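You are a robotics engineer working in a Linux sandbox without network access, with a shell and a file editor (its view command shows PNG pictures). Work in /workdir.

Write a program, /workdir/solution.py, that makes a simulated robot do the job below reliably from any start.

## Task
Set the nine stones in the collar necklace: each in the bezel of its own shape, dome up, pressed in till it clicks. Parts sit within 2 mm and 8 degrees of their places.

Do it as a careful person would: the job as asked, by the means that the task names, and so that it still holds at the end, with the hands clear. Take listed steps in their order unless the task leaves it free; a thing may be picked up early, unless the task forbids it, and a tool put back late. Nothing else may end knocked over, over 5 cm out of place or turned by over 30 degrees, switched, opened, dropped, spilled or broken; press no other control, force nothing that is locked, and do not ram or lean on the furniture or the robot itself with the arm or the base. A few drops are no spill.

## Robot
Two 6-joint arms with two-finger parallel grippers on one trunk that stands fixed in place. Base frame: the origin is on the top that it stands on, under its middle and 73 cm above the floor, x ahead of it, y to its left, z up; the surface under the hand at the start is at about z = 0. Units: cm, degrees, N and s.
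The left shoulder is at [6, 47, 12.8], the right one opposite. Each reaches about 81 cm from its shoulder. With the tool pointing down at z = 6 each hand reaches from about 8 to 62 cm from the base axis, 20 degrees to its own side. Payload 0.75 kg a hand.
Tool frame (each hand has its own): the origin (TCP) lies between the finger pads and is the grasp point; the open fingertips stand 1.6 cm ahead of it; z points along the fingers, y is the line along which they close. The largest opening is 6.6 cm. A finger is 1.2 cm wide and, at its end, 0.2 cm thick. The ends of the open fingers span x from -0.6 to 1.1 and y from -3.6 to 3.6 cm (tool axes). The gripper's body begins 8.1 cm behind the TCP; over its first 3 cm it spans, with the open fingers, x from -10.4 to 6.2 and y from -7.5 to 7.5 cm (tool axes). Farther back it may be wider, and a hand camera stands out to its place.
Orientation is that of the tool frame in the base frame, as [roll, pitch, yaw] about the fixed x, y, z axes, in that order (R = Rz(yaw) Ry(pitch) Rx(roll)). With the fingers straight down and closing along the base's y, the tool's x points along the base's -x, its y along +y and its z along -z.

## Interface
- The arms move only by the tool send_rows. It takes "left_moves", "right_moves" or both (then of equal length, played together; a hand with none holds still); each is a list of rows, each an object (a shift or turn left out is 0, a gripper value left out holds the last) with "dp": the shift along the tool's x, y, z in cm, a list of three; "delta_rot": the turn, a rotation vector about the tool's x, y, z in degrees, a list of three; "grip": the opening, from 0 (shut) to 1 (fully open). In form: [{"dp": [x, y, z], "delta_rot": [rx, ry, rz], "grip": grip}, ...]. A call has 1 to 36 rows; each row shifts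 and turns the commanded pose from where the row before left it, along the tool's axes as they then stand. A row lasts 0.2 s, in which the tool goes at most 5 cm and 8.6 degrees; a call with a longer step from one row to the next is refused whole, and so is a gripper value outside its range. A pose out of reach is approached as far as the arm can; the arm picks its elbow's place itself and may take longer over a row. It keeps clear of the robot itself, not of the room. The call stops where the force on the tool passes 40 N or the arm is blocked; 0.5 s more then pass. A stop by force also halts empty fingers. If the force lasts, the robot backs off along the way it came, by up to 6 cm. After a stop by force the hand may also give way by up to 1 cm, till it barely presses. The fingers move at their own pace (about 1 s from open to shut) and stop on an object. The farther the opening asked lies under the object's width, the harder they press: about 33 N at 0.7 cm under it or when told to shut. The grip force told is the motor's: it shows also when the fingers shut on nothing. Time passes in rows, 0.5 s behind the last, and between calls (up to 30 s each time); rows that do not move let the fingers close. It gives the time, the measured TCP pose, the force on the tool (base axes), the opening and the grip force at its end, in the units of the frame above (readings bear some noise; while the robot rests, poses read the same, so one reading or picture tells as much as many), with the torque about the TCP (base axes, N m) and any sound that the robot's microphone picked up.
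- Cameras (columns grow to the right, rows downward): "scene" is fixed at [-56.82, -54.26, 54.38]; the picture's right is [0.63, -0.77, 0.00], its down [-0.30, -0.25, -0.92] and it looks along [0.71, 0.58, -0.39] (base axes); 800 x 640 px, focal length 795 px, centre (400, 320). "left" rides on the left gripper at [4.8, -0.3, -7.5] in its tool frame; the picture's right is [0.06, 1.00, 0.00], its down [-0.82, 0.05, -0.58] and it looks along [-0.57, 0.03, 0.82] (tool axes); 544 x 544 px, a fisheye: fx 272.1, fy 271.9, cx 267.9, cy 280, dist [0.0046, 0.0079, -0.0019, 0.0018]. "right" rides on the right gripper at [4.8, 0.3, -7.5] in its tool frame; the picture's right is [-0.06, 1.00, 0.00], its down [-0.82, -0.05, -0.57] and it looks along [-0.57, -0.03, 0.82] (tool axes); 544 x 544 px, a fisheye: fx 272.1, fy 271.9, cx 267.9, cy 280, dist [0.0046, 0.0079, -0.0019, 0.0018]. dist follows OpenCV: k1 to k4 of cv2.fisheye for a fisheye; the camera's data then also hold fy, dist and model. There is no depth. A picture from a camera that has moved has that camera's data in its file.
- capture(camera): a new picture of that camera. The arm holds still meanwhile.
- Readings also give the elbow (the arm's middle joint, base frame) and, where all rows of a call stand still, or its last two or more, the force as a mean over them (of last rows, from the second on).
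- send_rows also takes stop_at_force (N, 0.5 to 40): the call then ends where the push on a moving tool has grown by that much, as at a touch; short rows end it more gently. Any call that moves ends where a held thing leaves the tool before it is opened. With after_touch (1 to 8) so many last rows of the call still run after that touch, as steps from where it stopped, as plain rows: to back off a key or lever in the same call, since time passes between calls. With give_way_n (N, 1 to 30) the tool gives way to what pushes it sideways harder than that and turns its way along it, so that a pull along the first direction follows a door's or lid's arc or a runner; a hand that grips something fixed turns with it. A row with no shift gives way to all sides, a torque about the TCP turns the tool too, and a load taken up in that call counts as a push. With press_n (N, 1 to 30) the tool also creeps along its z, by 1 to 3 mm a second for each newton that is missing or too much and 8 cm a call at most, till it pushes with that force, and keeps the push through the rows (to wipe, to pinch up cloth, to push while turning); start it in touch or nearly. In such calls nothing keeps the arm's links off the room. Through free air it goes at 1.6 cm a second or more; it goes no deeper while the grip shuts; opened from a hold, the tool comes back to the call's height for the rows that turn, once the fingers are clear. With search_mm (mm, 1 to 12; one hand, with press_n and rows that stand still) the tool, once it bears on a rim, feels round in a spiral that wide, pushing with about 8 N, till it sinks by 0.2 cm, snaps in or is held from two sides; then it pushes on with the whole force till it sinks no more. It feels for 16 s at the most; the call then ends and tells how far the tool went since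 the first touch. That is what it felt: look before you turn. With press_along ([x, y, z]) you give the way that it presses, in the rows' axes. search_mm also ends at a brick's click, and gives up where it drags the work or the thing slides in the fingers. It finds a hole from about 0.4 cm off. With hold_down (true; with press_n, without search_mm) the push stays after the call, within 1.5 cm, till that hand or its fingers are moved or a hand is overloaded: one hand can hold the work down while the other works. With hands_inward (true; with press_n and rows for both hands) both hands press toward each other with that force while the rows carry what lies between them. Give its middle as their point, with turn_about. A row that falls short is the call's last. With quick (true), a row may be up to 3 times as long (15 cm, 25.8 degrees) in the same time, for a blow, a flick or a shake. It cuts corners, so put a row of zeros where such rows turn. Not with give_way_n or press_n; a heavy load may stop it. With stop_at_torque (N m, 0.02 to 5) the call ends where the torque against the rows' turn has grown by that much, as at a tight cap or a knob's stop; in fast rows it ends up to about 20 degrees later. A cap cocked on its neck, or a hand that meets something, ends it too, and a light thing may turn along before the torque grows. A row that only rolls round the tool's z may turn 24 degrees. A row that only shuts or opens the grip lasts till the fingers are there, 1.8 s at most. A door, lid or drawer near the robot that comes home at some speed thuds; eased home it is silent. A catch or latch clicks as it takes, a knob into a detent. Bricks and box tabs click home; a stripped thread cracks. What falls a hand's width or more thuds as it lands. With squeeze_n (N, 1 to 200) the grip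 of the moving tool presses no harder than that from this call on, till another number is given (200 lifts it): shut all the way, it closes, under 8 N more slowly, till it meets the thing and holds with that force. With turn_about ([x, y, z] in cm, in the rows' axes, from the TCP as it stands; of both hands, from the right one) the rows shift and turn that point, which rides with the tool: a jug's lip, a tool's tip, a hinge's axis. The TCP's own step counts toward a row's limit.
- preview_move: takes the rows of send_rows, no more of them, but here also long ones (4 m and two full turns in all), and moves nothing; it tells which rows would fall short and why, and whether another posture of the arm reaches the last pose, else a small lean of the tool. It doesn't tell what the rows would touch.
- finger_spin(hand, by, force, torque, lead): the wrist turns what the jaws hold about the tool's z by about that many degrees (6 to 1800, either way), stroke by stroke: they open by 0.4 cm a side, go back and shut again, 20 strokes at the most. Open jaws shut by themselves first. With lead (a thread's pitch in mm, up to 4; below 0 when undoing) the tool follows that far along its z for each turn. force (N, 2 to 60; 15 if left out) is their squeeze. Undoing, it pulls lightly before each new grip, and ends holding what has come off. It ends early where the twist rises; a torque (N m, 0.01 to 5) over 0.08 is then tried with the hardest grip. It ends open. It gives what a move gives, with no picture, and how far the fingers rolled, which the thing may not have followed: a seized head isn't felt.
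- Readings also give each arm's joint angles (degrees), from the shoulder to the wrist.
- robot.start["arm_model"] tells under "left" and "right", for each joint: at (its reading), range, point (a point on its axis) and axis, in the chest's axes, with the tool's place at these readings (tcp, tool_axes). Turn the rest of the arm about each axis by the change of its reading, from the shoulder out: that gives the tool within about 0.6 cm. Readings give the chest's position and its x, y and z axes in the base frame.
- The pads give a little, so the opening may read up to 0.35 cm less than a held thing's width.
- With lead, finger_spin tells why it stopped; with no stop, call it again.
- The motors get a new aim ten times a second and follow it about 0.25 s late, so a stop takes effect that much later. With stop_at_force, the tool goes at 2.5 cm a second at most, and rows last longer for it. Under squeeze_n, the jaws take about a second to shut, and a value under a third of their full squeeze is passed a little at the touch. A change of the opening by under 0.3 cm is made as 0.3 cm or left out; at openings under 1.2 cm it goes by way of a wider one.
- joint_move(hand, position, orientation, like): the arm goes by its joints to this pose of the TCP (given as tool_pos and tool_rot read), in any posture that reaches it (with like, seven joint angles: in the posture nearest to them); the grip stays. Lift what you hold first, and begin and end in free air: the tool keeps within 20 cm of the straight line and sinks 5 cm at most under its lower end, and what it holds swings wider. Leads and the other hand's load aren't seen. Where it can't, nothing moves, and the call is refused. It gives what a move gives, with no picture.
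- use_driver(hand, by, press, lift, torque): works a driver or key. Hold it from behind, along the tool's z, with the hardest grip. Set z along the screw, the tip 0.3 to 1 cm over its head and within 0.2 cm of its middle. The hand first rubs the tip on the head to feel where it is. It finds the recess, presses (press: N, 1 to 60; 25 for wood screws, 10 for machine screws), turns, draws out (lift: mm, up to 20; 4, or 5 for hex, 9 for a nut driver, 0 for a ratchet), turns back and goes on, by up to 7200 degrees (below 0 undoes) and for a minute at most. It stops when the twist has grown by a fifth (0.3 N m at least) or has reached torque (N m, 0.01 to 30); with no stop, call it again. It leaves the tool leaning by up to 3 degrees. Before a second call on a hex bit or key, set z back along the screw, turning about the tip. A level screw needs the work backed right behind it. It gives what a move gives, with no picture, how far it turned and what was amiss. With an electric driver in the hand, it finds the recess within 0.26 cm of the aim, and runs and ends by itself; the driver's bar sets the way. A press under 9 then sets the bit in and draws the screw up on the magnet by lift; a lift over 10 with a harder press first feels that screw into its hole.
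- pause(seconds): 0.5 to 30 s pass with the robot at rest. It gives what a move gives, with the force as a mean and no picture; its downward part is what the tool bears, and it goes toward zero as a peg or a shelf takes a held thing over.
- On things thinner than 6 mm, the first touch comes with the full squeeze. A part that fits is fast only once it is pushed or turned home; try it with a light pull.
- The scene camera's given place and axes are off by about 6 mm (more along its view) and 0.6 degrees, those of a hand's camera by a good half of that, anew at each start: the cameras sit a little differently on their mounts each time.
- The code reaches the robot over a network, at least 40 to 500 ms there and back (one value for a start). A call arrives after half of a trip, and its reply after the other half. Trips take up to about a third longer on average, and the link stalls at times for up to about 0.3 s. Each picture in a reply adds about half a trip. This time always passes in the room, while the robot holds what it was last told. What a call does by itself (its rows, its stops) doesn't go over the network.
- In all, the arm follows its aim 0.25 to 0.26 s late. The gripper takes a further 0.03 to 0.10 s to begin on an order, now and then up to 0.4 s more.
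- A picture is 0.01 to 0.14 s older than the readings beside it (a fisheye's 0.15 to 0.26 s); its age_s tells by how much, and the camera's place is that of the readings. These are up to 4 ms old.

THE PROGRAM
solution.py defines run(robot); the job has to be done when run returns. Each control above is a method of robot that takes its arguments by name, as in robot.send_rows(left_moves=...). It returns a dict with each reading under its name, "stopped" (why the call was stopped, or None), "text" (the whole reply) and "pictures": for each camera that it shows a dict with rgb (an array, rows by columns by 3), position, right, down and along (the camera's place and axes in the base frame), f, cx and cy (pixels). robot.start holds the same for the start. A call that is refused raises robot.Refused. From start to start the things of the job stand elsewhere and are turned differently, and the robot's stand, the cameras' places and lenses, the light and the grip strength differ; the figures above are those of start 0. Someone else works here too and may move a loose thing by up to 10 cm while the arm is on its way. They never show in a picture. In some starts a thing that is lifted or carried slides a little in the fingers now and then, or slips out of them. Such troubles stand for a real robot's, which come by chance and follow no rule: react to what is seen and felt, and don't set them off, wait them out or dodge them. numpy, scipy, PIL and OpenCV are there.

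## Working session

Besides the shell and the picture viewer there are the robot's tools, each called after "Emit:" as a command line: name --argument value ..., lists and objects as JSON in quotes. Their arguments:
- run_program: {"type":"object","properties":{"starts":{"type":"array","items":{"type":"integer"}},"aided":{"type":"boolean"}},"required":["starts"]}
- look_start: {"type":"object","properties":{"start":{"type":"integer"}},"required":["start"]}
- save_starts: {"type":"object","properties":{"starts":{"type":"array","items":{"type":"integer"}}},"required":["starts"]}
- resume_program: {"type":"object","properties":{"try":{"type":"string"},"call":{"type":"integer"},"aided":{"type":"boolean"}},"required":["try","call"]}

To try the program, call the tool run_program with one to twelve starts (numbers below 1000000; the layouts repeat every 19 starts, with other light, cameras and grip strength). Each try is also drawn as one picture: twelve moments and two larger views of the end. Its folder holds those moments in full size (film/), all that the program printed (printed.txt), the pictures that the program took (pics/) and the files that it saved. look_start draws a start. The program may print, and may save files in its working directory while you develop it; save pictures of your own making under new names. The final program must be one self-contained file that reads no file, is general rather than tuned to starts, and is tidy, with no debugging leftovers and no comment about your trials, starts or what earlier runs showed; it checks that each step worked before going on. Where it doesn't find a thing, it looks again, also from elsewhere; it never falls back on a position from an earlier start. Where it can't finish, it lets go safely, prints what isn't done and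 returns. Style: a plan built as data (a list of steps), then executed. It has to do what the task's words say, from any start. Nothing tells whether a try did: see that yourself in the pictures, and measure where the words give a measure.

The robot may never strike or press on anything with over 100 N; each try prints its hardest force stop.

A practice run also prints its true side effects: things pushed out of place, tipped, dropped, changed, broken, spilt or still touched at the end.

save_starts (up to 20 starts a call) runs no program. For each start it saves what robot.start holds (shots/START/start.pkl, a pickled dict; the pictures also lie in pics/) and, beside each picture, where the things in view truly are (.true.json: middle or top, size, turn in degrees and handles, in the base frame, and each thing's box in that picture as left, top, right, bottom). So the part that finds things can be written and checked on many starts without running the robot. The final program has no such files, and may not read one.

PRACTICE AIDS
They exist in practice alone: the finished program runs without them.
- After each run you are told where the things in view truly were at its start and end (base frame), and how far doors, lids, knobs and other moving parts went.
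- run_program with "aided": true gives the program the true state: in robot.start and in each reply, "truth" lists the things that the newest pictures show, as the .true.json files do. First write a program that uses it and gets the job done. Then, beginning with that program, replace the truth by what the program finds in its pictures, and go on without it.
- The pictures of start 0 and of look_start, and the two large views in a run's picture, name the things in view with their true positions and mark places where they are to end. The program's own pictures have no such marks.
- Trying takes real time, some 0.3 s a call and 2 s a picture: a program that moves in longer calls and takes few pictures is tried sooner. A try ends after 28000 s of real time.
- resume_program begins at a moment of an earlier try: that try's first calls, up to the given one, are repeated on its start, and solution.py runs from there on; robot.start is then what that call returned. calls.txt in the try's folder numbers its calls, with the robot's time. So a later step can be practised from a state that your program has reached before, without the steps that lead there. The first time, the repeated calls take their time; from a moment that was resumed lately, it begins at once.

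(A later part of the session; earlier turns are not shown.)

View /workdir/v/m.png

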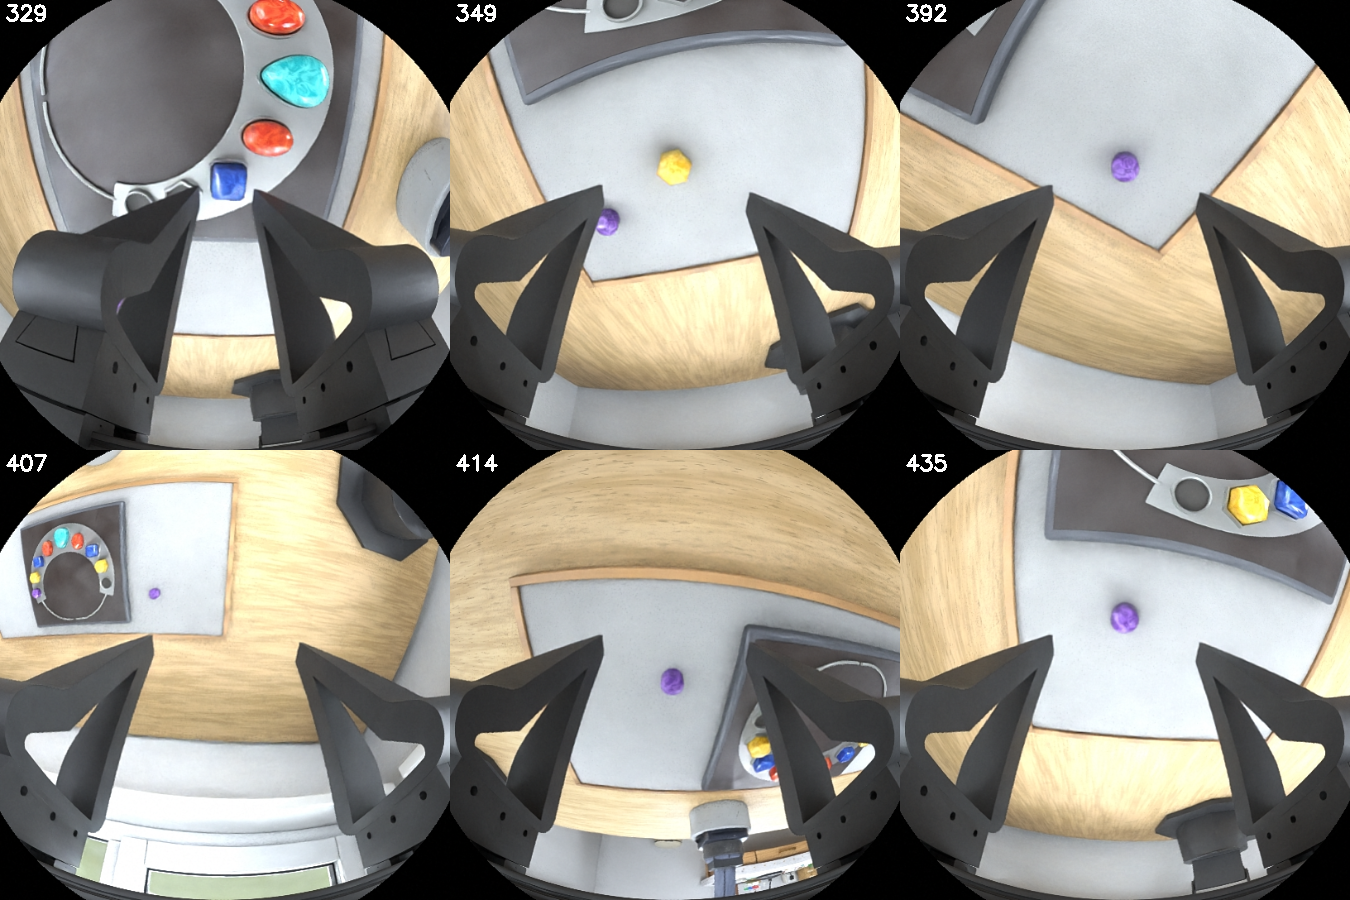

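Emit:
run_program --starts '[404769,411661,249217,253612,507810,515310,453519,454298,607238,637553,494663,918422]'

```text
start 404769: the program ran to its end; ended at 485 s after 366 calls; force stops 0; side effects: none; picture: runs/029_start404769/film.png
truly, at the start (base frame, cm): teardrop stone middle [22.5, -27.0, 1.6], turned -55.0 degrees; oval stone middle [16.7, 14.5, 1.6], turned 135.0 degrees; oval stone middle [18.6, -19.9, 1.6], turned 50.0 degrees; square stone middle [32.9, -25.5, 1.6], turned 179.0 degrees; square stone middle [10.2, 25.0, 0.7], turned 42.0 degrees; hexagonal stone middle [33.6, 14.2, 1.6], turned 67.0 degrees; hexagonal stone middle [14.4, -19.6, 1.6], turned 97.0 degrees; round stone middle [26.5, 14.2, 1.6], turned -133.0 degrees; round stone middle [17.8, -28.5, 1.6], turned -45.0 degrees
truly, at the end (base frame, cm): teardrop stone middle [16.7, -5.5, 3.3], turned -91.0 degrees; oval stone middle [17.8, -2.3, 3.3], turned -89.0 degrees; oval stone middle [17.8, -8.7, 3.3], turned 88.0 degrees; square stone middle [19.7, -11.2, 3.3], turned -89.0 degrees; square stone middle [19.7, 0.2, 3.3], turned 90.0 degrees; hexagonal stone middle [22.3, 1.7, 3.3], turned -148.0 degrees; hexagonal stone middle [22.3, -12.7, 3.3], turned 151.0 degrees; round stone middle [25.2, 2.1, 3.3], turned -149.0 degrees; round stone middle [25.2, -13.1, 3.3], turned -29.0 degrees
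9 of 9 stones are set.

start 411661: the program ran to its end; ended at 711 s after 410 calls; force stops 0; side effects: none; picture: runs/029_start411661/film.png
truly, at the start (base frame, cm): teardrop stone middle [18.5, -16.6, 1.6], turned 2.0 degrees; oval stone middle [32.5, 13.6, 1.6], turned -135.0 degrees; oval stone middle [14.4, -18.6, 1.6], turned -4.0 degrees; square stone middle [33.6, -14.4, 1.6], turned -45.0 degrees; square stone middle [16.2, 29.7, 0.7], turned -8.0 degrees; hexagonal stone middle [20.9, 19.6, 1.6], turned 172.0 degrees; hexagonal stone middle [28.5, -20.3, 1.6], turned -93.0 degrees; round stone middle [27.7, 16.9, 1.6], turned -85.0 degrees; round stone middle [15.0, -22.5, 1.6], turned -90.0 degrees; collar necklace middle [22.5, -0.5, 1.9], turned -90.0 degrees; grey bead board middle [22.5, -0.5, 0.6], turned -90.0 degrees
truly, at the end (base frame, cm): teardrop stone middle [16.7, -0.5, 3.3], turned -91.0 degrees; oval stone middle [17.8, 2.7, 3.3], turned 90.0 degrees; oval stone middle [17.8, -3.7, 3.3], turned 90.0 degrees; square stone middle [19.7, -6.2, 3.3], turned 90.0 degrees; square stone middle [19.7, 5.2, 3.3], turned -90.0 degrees; hexagonal stone middle [22.3, 6.7, 3.3], turned 150.0 degrees; hexagonal stone middle [22.4, -7.7, 3.3], turned -30.0 degrees; round stone middle [25.2, 7.1, 3.3], turned -105.0 degrees; round stone middle [25.2, -8.1, 3.3], turned -78.0 degrees
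9 of 9 stones are set.

start 249217: the program ran to its end; ended at 590 s after 380 calls; force stops 0; side effects: none; picture: runs/029_start249217/film.png
truly, at the start (base frame, cm): teardrop stone middle [20.3, -27.1, 1.6], turned -163.0 degrees; oval stone middle [30.0, 13.8, 1.6], turned -50.0 degrees; oval stone middle [19.9, -19.4, 1.6], turned 41.0 degrees; square stone middle [33.6, -19.9, 1.6], turned 176.0 degrees; square stone middle [14.4, 24.8, 0.7], turned -124.0 degrees; hexagonal stone middle [21.4, 14.1, 1.6], turned -37.0 degrees; hexagonal stone middle [29.2, -22.8, 1.6], turned 30.0 degrees; round stone middle [25.5, 7.9, 1.6], turned -40.0 degrees; round stone middle [15.0, -27.5, 1.6], turned -90.0 degrees; collar necklace middle [22.5, -5.5, 1.9], turned -90.0 degrees
truly, at the end (base frame, cm): teardrop stone middle [16.7, -5.5, 3.3], turned -90.0 degrees; oval stone middle [17.8, -2.3, 3.3], turned 90.0 degrees; oval stone middle [17.8, -8.7, 3.3], turned 91.0 degrees; square stone middle [19.7, -11.2, 3.3], turned -91.0 degrees; square stone middle [19.7, 0.2, 3.3], turned -1.0 degrees; hexagonal stone middle [22.4, 1.7, 3.3], turned 90.0 degrees; hexagonal stone middle [22.4, -12.7, 3.3], turned 89.0 degrees; round stone middle [25.2, 2.1, 3.3], turned -83.0 degrees; round stone middle [25.2, -13.1, 3.3], turned -74.0 degrees
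9 of 9 stones are set.

start 253612: the program ran to its end; ended at 651 s after 424 calls; force stops 0; side effects: none; picture: runs/029_start253612/film.png
truly, at the start (base frame, cm): teardrop stone middle [26.2, -20.9, 1.6], turned -12.0 degrees; oval stone middle [31.5, 13.9, 1.6], turned 145.0 degrees; oval stone middle [15.5, -21.0, 1.6], turned -70.0 degrees; square stone middle [20.5, -23.1, 1.6], turned 143.0 degrees; square stone middle [12.4, 23.7, 0.7], turned 160.0 degrees; hexagonal stone middle [25.2, 11.7, 1.6], turned -117.0 degrees; hexagonal stone middle [32.7, -20.6, 1.6], turned 161.0 degrees; round stone middle [18.5, 8.0, 1.6], turned 159.0 degrees; round stone middle [24.3, -33.4, 0.7], turned -64.0 degrees; collar necklace middle [22.5, -5.5, 1.9], turned -90.0 degrees
truly, at the end (base frame, cm): teardrop stone middle [16.7, -5.5, 3.3], turned -92.0 degrees; oval stone middle [17.8, -2.3, 3.3], turned -89.0 degrees; oval stone middle [17.8, -8.7, 3.3], turned 89.0 degrees; square stone middle [19.7, -11.2, 3.3], turned -90.0 degrees; square stone middle [19.7, 0.3, 3.3], turned 0.0 degrees; hexagonal stone middle [22.3, 1.7, 3.3], turned -150.0 degrees; hexagonal stone middle [22.3, -12.7, 3.3], turned -149.0 degrees; round stone middle [25.2, 2.1, 3.3], turned 115.0 degrees; round stone middle [25.2, -13.1, 3.3], turned 10.0 degrees
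Setback: the oval stone isn't where it was.
9 of 9 stones are set.

start 507810: the program ran to its end; ended at 503 s after 372 calls; force stops 0; side effects: none; picture: runs/029_start507810/film.png
truly, at the start (base frame, cm): teardrop stone middle [22.5, -17.0, 1.6], turned -55.0 degrees; oval stone middle [31.0, 25.1, 1.6], turned -17.0 degrees; oval stone middle [15.5, -11.0, 1.6], turned -70.0 degrees; square stone middle [31.7, -12.9, 1.6], turned 60.0 degrees; square stone middle [11.8, 26.3, 1.6], turned 176.0 degrees; hexagonal stone middle [22.5, 25.6, 1.6], turned -172.0 degrees; hexagonal stone middle [26.5, -11.0, 1.6], turned -50.0 degrees; round stone middle [26.8, 22.4, 1.6], turned 176.0 degrees; round stone middle [29.4, -20.5, 1.6], turned -162.0 degrees; collar necklace middle [22.5, 4.5, 1.9], turned -90.0 degrees; grey bead board middle [22.5, 4.5, 0.6], turned -90.0 degrees
truly, at the end (base frame, cm): teardrop stone middle [16.7, 4.5, 3.3], turned -90.0 degrees; oval stone middle [17.8, 7.7, 3.3], turned 89.0 degrees; oval stone middle [17.8, 1.3, 3.3], turned -91.0 degrees; square stone middle [19.7, -1.3, 3.3], turned 0.0 degrees; square stone middle [19.7, 10.2, 3.3], turned 90.0 degrees; hexagonal stone middle [22.3, 11.7, 3.3], turned 150.0 degrees; hexagonal stone middle [22.3, -2.7, 3.3], turned -150.0 degrees; round stone middle [25.2, 12.1, 3.3], turned 158.0 degrees; round stone middle [25.2, -3.1, 3.3], turned -149.0 degrees
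9 of 9 stones are set.

start 515310: the program ran to its end; ended at 547 s after 358 calls; force stops 0; side effects: none; picture: runs/029_start515310/film.png
truly, at the start (base frame, cm): teardrop stone middle [22.5, -14.0, 1.6], turned -76.0 degrees; oval stone middle [16.0, 24.0, 1.6], turned -77.0 degrees; oval stone middle [14.0, -12.9, 1.6], turned 170.0 degrees; square stone middle [29.0, -13.0, 1.6], turned -106.0 degrees; square stone middle [20.2, 27.0, 1.6], turned 109.0 degrees; hexagonal stone middle [25.5, 26.0, 1.6], turned -80.0 degrees; hexagonal stone middle [33.1, -10.6, 1.6], turned 149.0 degrees; round stone middle [20.6, 22.1, 1.6], turned 22.0 degrees; round stone middle [15.0, -17.5, 1.6], turned -90.0 degrees; collar necklace middle [22.5, 4.5, 1.9], turned -90.0 degrees; grey bead board middle [22.5, 4.5, 0.6], turned -90.0 degrees
truly, at the end (base frame, cm): teardrop stone middle [16.7, 4.5, 3.3], turned -91.0 degrees; oval stone middle [17.8, 7.7, 3.3], turned 90.0 degrees; oval stone middle [17.8, 1.3, 3.3], turned -90.0 degrees; square stone middle [19.7, -1.3, 3.3], turned 1.0 degrees; square stone middle [19.7, 10.2, 3.3], turned 1.0 degrees; hexagonal stone middle [22.3, 11.7, 3.3], turned -150.0 degrees; hexagonal stone middle [22.3, -2.7, 3.3], turned -150.0 degrees; round stone middle [25.2, 12.1, 3.3], turned 4.0 degrees; round stone middle [25.2, -3.1, 3.3], turned -77.0 degrees
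9 of 9 stones are set.

start 453519: the program ran to its end; ended at 517 s after 400 calls; force stops 0; side effects: none; picture: runs/029_start453519/film.png
truly, at the start (base frame, cm): teardrop stone middle [22.5, -12.0, 1.6], turned -55.0 degrees; oval stone middle [20.9, 30.8, 1.6], turned 39.0 degrees; oval stone middle [17.4, -4.4, 1.6], turned -178.0 degrees; square stone middle [27.9, -10.3, 1.6], turned -65.0 degrees; square stone middle [13.4, 34.1, 1.6], turned -137.0 degrees; hexagonal stone middle [26.6, 24.5, 1.6], turned 174.0 degrees; hexagonal stone middle [28.1, -5.1, 1.6], turned -23.0 degrees; round stone middle [31.5, 24.0, 1.6], turned 13.0 degrees; round stone middle [15.0, -12.5, 1.6], turned -90.0 degrees; collar necklace middle [22.5, 9.5, 1.9], turned -90.0 degrees; grey bead board middle [22.5, 9.5, 0.6], turned -90.0 degrees
truly, at the end (base frame, cm): teardrop stone middle [16.7, 9.5, 3.3], turned -88.0 degrees; oval stone middle [17.8, 12.7, 3.3], turned -90.0 degrees; oval stone middle [17.8, 6.3, 3.3], turned 90.0 degrees; square stone middle [19.7, 3.8, 3.3], turned -91.0 degrees; square stone middle [19.7, 15.3, 3.3], turned -1.0 degrees; hexagonal stone middle [22.3, 16.7, 3.3], turned -90.0 degrees; hexagonal stone middle [22.3, 2.3, 3.3], turned 150.0 degrees; round stone middle [25.2, 17.1, 3.3], turned -1.0 degrees; round stone middle [25.2, 1.9, 3.3], turned -74.0 degrees; collar necklace middle [22.5, 9.5, 1.9], turned -90.0 degrees; grey bead board middle [22.5, 9.5, 0.6], turned -90.0 degrees
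9 of 9 stones are set.

start 454298: the program ran to its end; ended at 554 s after 438 calls; force stops 0; side effects: none; picture: runs/029_start454298/film.png
truly, at the start (base frame, cm): teardrop stone middle [22.5, -12.0, 1.6], turned -55.0 degrees; oval stone middle [20.9, 30.8, 1.6], turned 39.0 degrees; oval stone middle [17.4, -4.4, 1.6], turned -178.0 degrees; square stone middle [27.9, -10.3, 1.6], turned -65.0 degrees; square stone middle [13.4, 34.1, 1.6], turned -137.0 degrees; hexagonal stone middle [26.6, 24.5, 1.6], turned 174.0 degrees; hexagonal stone middle [28.1, -5.1, 1.6], turned -23.0 degrees; round stone middle [31.5, 24.0, 1.6], turned 13.0 degrees; round stone middle [15.0, -12.5, 1.6], turned -90.0 degrees; collar necklace middle [22.5, 9.5, 1.9], turned -90.0 degrees; grey bead board middle [22.5, 9.5, 0.6], turned -90.0 degrees
truly, at the end (base frame, cm): teardrop stone middle [16.7, 9.5, 3.3], turned -91.0 degrees; oval stone middle [17.8, 12.7, 3.3], turned -90.0 degrees; oval stone middle [17.8, 6.3, 3.3], turned 90.0 degrees; square stone middle [19.7, 3.8, 3.3], turned -90.0 degrees; square stone middle [19.7, 15.2, 3.3], turned 1.0 degrees; hexagonal stone middle [22.3, 16.7, 3.3], turned -90.0 degrees; hexagonal stone middle [22.3, 2.3, 3.3], turned 149.0 degrees; round stone middle [25.2, 17.1, 3.3], turned -1.0 degrees; round stone middle [25.2, 1.9, 3.3], turned -73.0 degrees; collar necklace middle [22.5, 9.5, 1.9], turned -90.0 degrees; grey bead board middle [22.5, 9.5, 0.6], turned -90.0 degrees
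9 of 9 stones are set.

start 607238: the program ran to its end; ended at 491 s after 392 calls; force stops 0; side effects: none; picture: runs/029_start607238/film.png
truly, at the start (base frame, cm): teardrop stone middle [29.9, -9.4, 1.6], turned -149.0 degrees; oval stone middle [15.0, 27.0, 1.6], turned -50.0 degrees; oval stone middle [19.5, -6.7, 1.6], turned 177.0 degrees; square stone middle [15.8, -5.3, 1.6], turned -110.0 degrees; square stone middle [17.2, 34.5, 1.6], turned 170.0 degrees; hexagonal stone middle [28.0, 30.1, 1.6], turned 110.0 degrees; hexagonal stone middle [24.9, -4.9, 1.6], turned -10.0 degrees; round stone middle [27.6, 23.3, 1.6], turned -116.0 degrees; round stone middle [15.0, -12.5, 1.6], turned -90.0 degrees; collar necklace middle [22.5, 9.5, 1.9], turned -90.0 degrees; grey bead board middle [22.5, 9.5, 0.6], turned -90.0 degrees
truly, at the end (base frame, cm): teardrop stone middle [16.7, 9.5, 3.3], turned -89.0 degrees; oval stone middle [17.8, 12.7, 3.3], turned -91.0 degrees; oval stone middle [17.8, 6.3, 3.3], turned -92.0 degrees; square stone middle [19.7, 3.8, 3.3], turned 179.0 degrees; square stone middle [19.7, 15.3, 3.3], turned 89.0 degrees; hexagonal stone middle [22.3, 16.7, 3.3], turned 30.0 degrees; hexagonal stone middle [22.4, 2.3, 3.3], turned -150.0 degrees; round stone middle [25.2, 17.1, 3.3], turned -132.0 degrees; round stone middle [25.2, 1.9, 3.3], turned -75.0 degrees; collar necklace middle [22.5, 9.5, 1.9], turned -90.0 degrees; grey bead board middle [22.5, 9.5, 0.6], turned -90.0 degrees
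9 of 9 stones are set.

start 637553: the program ran to its end; ended at 553 s after 402 calls; force stops 0; side effects: none; picture: runs/029_start637553/film.png
truly, at the start (base frame, cm): teardrop stone middle [22.5, -12.0, 1.6], turned -55.0 degrees; oval stone middle [20.9, 30.8, 1.6], turned 39.0 degrees; oval stone middle [17.4, -4.4, 1.6], turned -178.0 degrees; square stone middle [27.9, -10.3, 1.6], turned -65.0 degrees; square stone middle [13.4, 34.1, 1.6], turned -137.0 degrees; hexagonal stone middle [26.6, 24.5, 1.6], turned 174.0 degrees; hexagonal stone middle [28.1, -5.1, 1.6], turned -23.0 degrees; round stone middle [31.5, 24.0, 1.6], turned 13.0 degrees; round stone middle [15.0, -12.5, 1.6], turned -90.0 degrees; collar necklace middle [22.5, 9.5, 1.9], turned -90.0 degrees; grey bead board middle [22.5, 9.5, 0.6], turned -90.0 degrees
truly, at the end (base frame, cm): teardrop stone middle [16.7, 9.5, 3.3], turned -90.0 degrees; oval stone middle [17.8, 12.7, 3.3], turned -90.0 degrees; oval stone middle [17.8, 6.3, 3.3], turned 90.0 degrees; square stone middle [19.7, 3.8, 3.3], turned -90.0 degrees; square stone middle [19.7, 15.2, 3.3], turned 1.0 degrees; hexagonal stone middle [22.4, 16.7, 3.3], turned 149.0 degrees; hexagonal stone middle [22.4, 2.3, 3.3], turned 150.0 degrees; round stone middle [25.2, 17.1, 3.3], turned -2.0 degrees; round stone middle [25.3, 1.9, 3.3], turned -74.0 degrees; collar necklace middle [22.5, 9.5, 1.9], turned -90.0 degrees; grey bead board middle [22.5, 9.5, 0.6], turned -90.0 degrees
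9 of 9 stones are set.

start 494663: the program ran to its end; ended at 547 s after 404 calls; force stops 0; side effects: none; picture: runs/029_start494663/film.png
truly, at the start (base frame, cm): teardrop stone middle [29.9, -9.4, 1.6], turned -149.0 degrees; oval stone middle [15.0, 27.0, 1.6], turned -50.0 degrees; oval stone middle [19.5, -6.7, 1.6], turned 177.0 degrees; square stone middle [15.8, -5.3, 1.6], turned -110.0 degrees; square stone middle [17.2, 34.5, 1.6], turned 170.0 degrees; hexagonal stone middle [28.0, 30.1, 1.6], turned 110.0 degrees; hexagonal stone middle [24.9, -4.9, 1.6], turned -10.0 degrees; round stone middle [27.6, 23.3, 1.6], turned -116.0 degrees; round stone middle [15.0, -12.5, 1.6], turned -90.0 degrees; collar necklace middle [22.5, 9.5, 1.9], turned -90.0 degrees; grey bead board middle [22.5, 9.5, 0.6], turned -90.0 degrees
truly, at the end (base frame, cm): teardrop stone middle [16.7, 9.5, 3.3], turned -89.0 degrees; oval stone middle [17.8, 12.7, 3.3], turned -90.0 degrees; oval stone middle [17.8, 6.3, 3.3], turned -90.0 degrees; square stone middle [19.7, 3.8, 3.3], turned -180.0 degrees; square stone middle [19.7, 15.2, 3.3], turned 89.0 degrees; hexagonal stone middle [22.3, 16.7, 3.3], turned 31.0 degrees; hexagonal stone middle [22.4, 2.3, 3.3], turned -150.0 degrees; round stone middle [25.2, 17.1, 3.3], turned -131.0 degrees; round stone middle [25.2, 1.9, 3.3], turned -73.0 degrees; collar necklace middle [22.5, 9.5, 1.9], turned -90.0 degrees; grey bead board middle [22.5, 9.5, 0.6], turned -90.0 degrees
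9 of 9 stones are set.

start 918422: the program ran to its end; ended at 532 s after 372 calls; force stops 0; side effects: none; picture: runs/029_start918422/film.png
truly, at the start (base frame, cm): teardrop stone middle [26.2, -20.9, 1.6], turned -12.0 degrees; oval stone middle [31.5, 13.9, 1.6], turned 145.0 degrees; oval stone middle [15.5, -21.0, 1.6], turned -70.0 degrees; square stone middle [20.5, -23.1, 1.6], turned 143.0 degrees; square stone middle [12.4, 23.7, 0.7], turned 160.0 degrees; hexagonal stone middle [25.2, 11.7, 1.6], turned -117.0 degrees; hexagonal stone middle [32.7, -20.6, 1.6], turned 161.0 degrees; round stone middle [18.5, 8.0, 1.6], turned 159.0 degrees; round stone middle [24.3, -33.4, 0.7], turned -64.0 degrees
truly, at the end (base frame, cm): teardrop stone middle [16.7, -5.5, 3.3], turned -92.0 degrees; oval stone middle [17.8, -2.3, 3.3], turned -92.0 degrees; oval stone middle [17.8, -8.7, 3.3], turned -92.0 degrees; square stone middle [19.7, -11.2, 3.3], turned -92.0 degrees; square stone middle [19.7, 0.3, 3.3], turned -1.0 degrees; hexagonal stone middle [22.4, 1.7, 3.3], turned -150.0 degrees; hexagonal stone middle [22.4, -12.7, 3.3], turned -150.0 degrees; round stone middle [25.2, 2.1, 3.3], turned 115.0 degrees; round stone middle [25.2, -13.1, 3.3], turned 10.0 degrees
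9 of 9 stones are set.
```

```bash
cd /workdir && cmp solution.py runs/029_start918422/solution.py && echo same; wc -l solution.py; ls runs | tail -26; echo; cat runs/029_start253612/printed.txt | head -40; grep -nE "open\(|pickle|truth|np\.load|imwrite|imread" solution.py | head
```

```text
same
1538 solution.py
027_start19001
027_start76011
028_start263327
028_start336581
028_start419796
028_start445723
028_start473726
028_start516862
028_start557469
028_start595021
028_start731919
028_start755226
028_start800891
028_start961651
029_start249217
029_start253612
029_start404769
029_start411661
029_start453519
029_start454298
029_start494663
029_start507810
029_start515310
029_start607238
029_start637553
029_start918422

Setback: the oval stone isn't where it was.
9 of 9 stones are set.
```

View /workdir/runs/029_start253612/film.png

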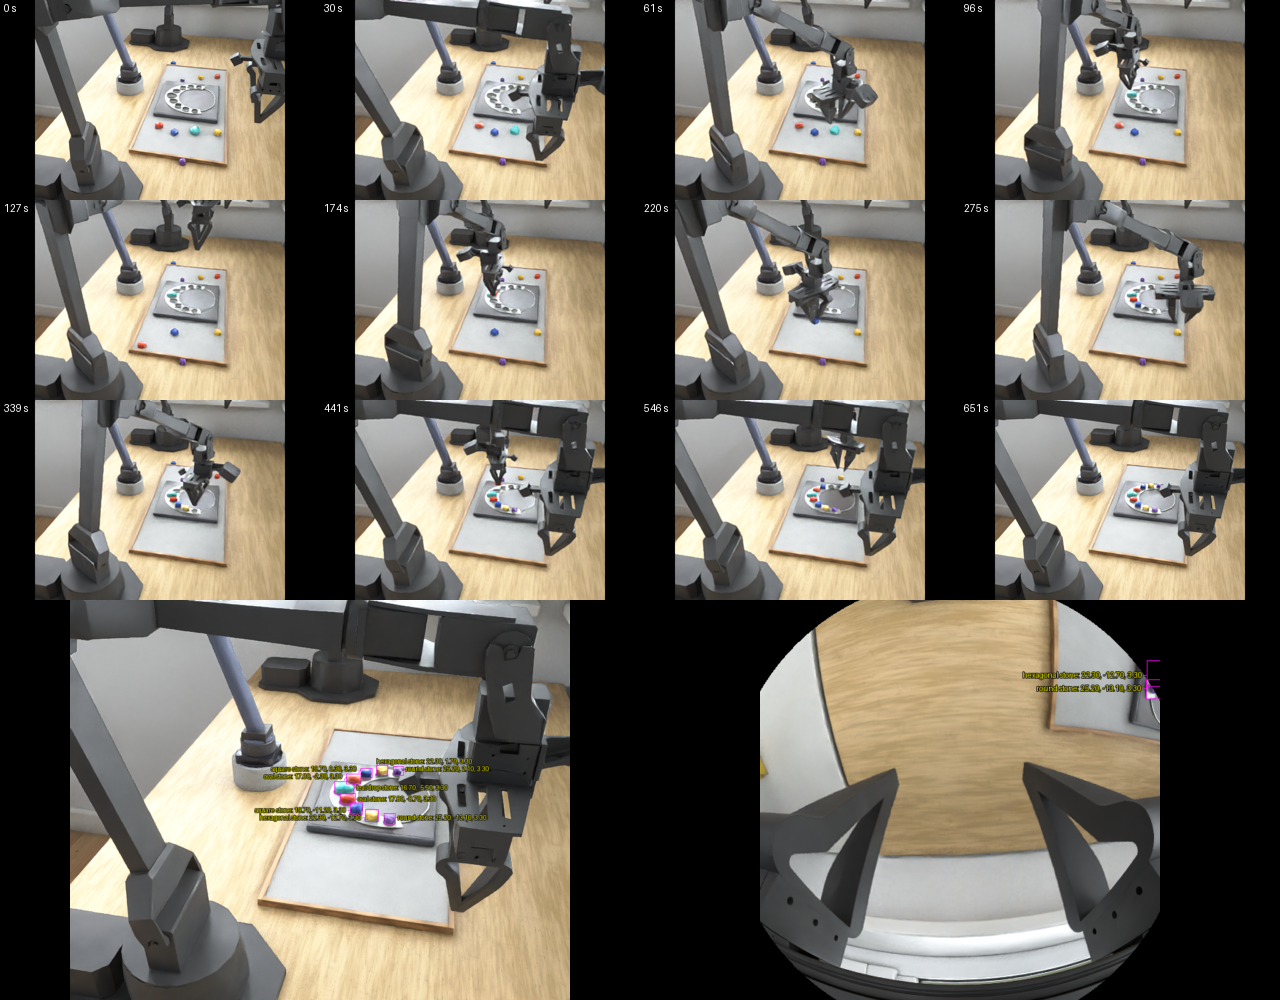

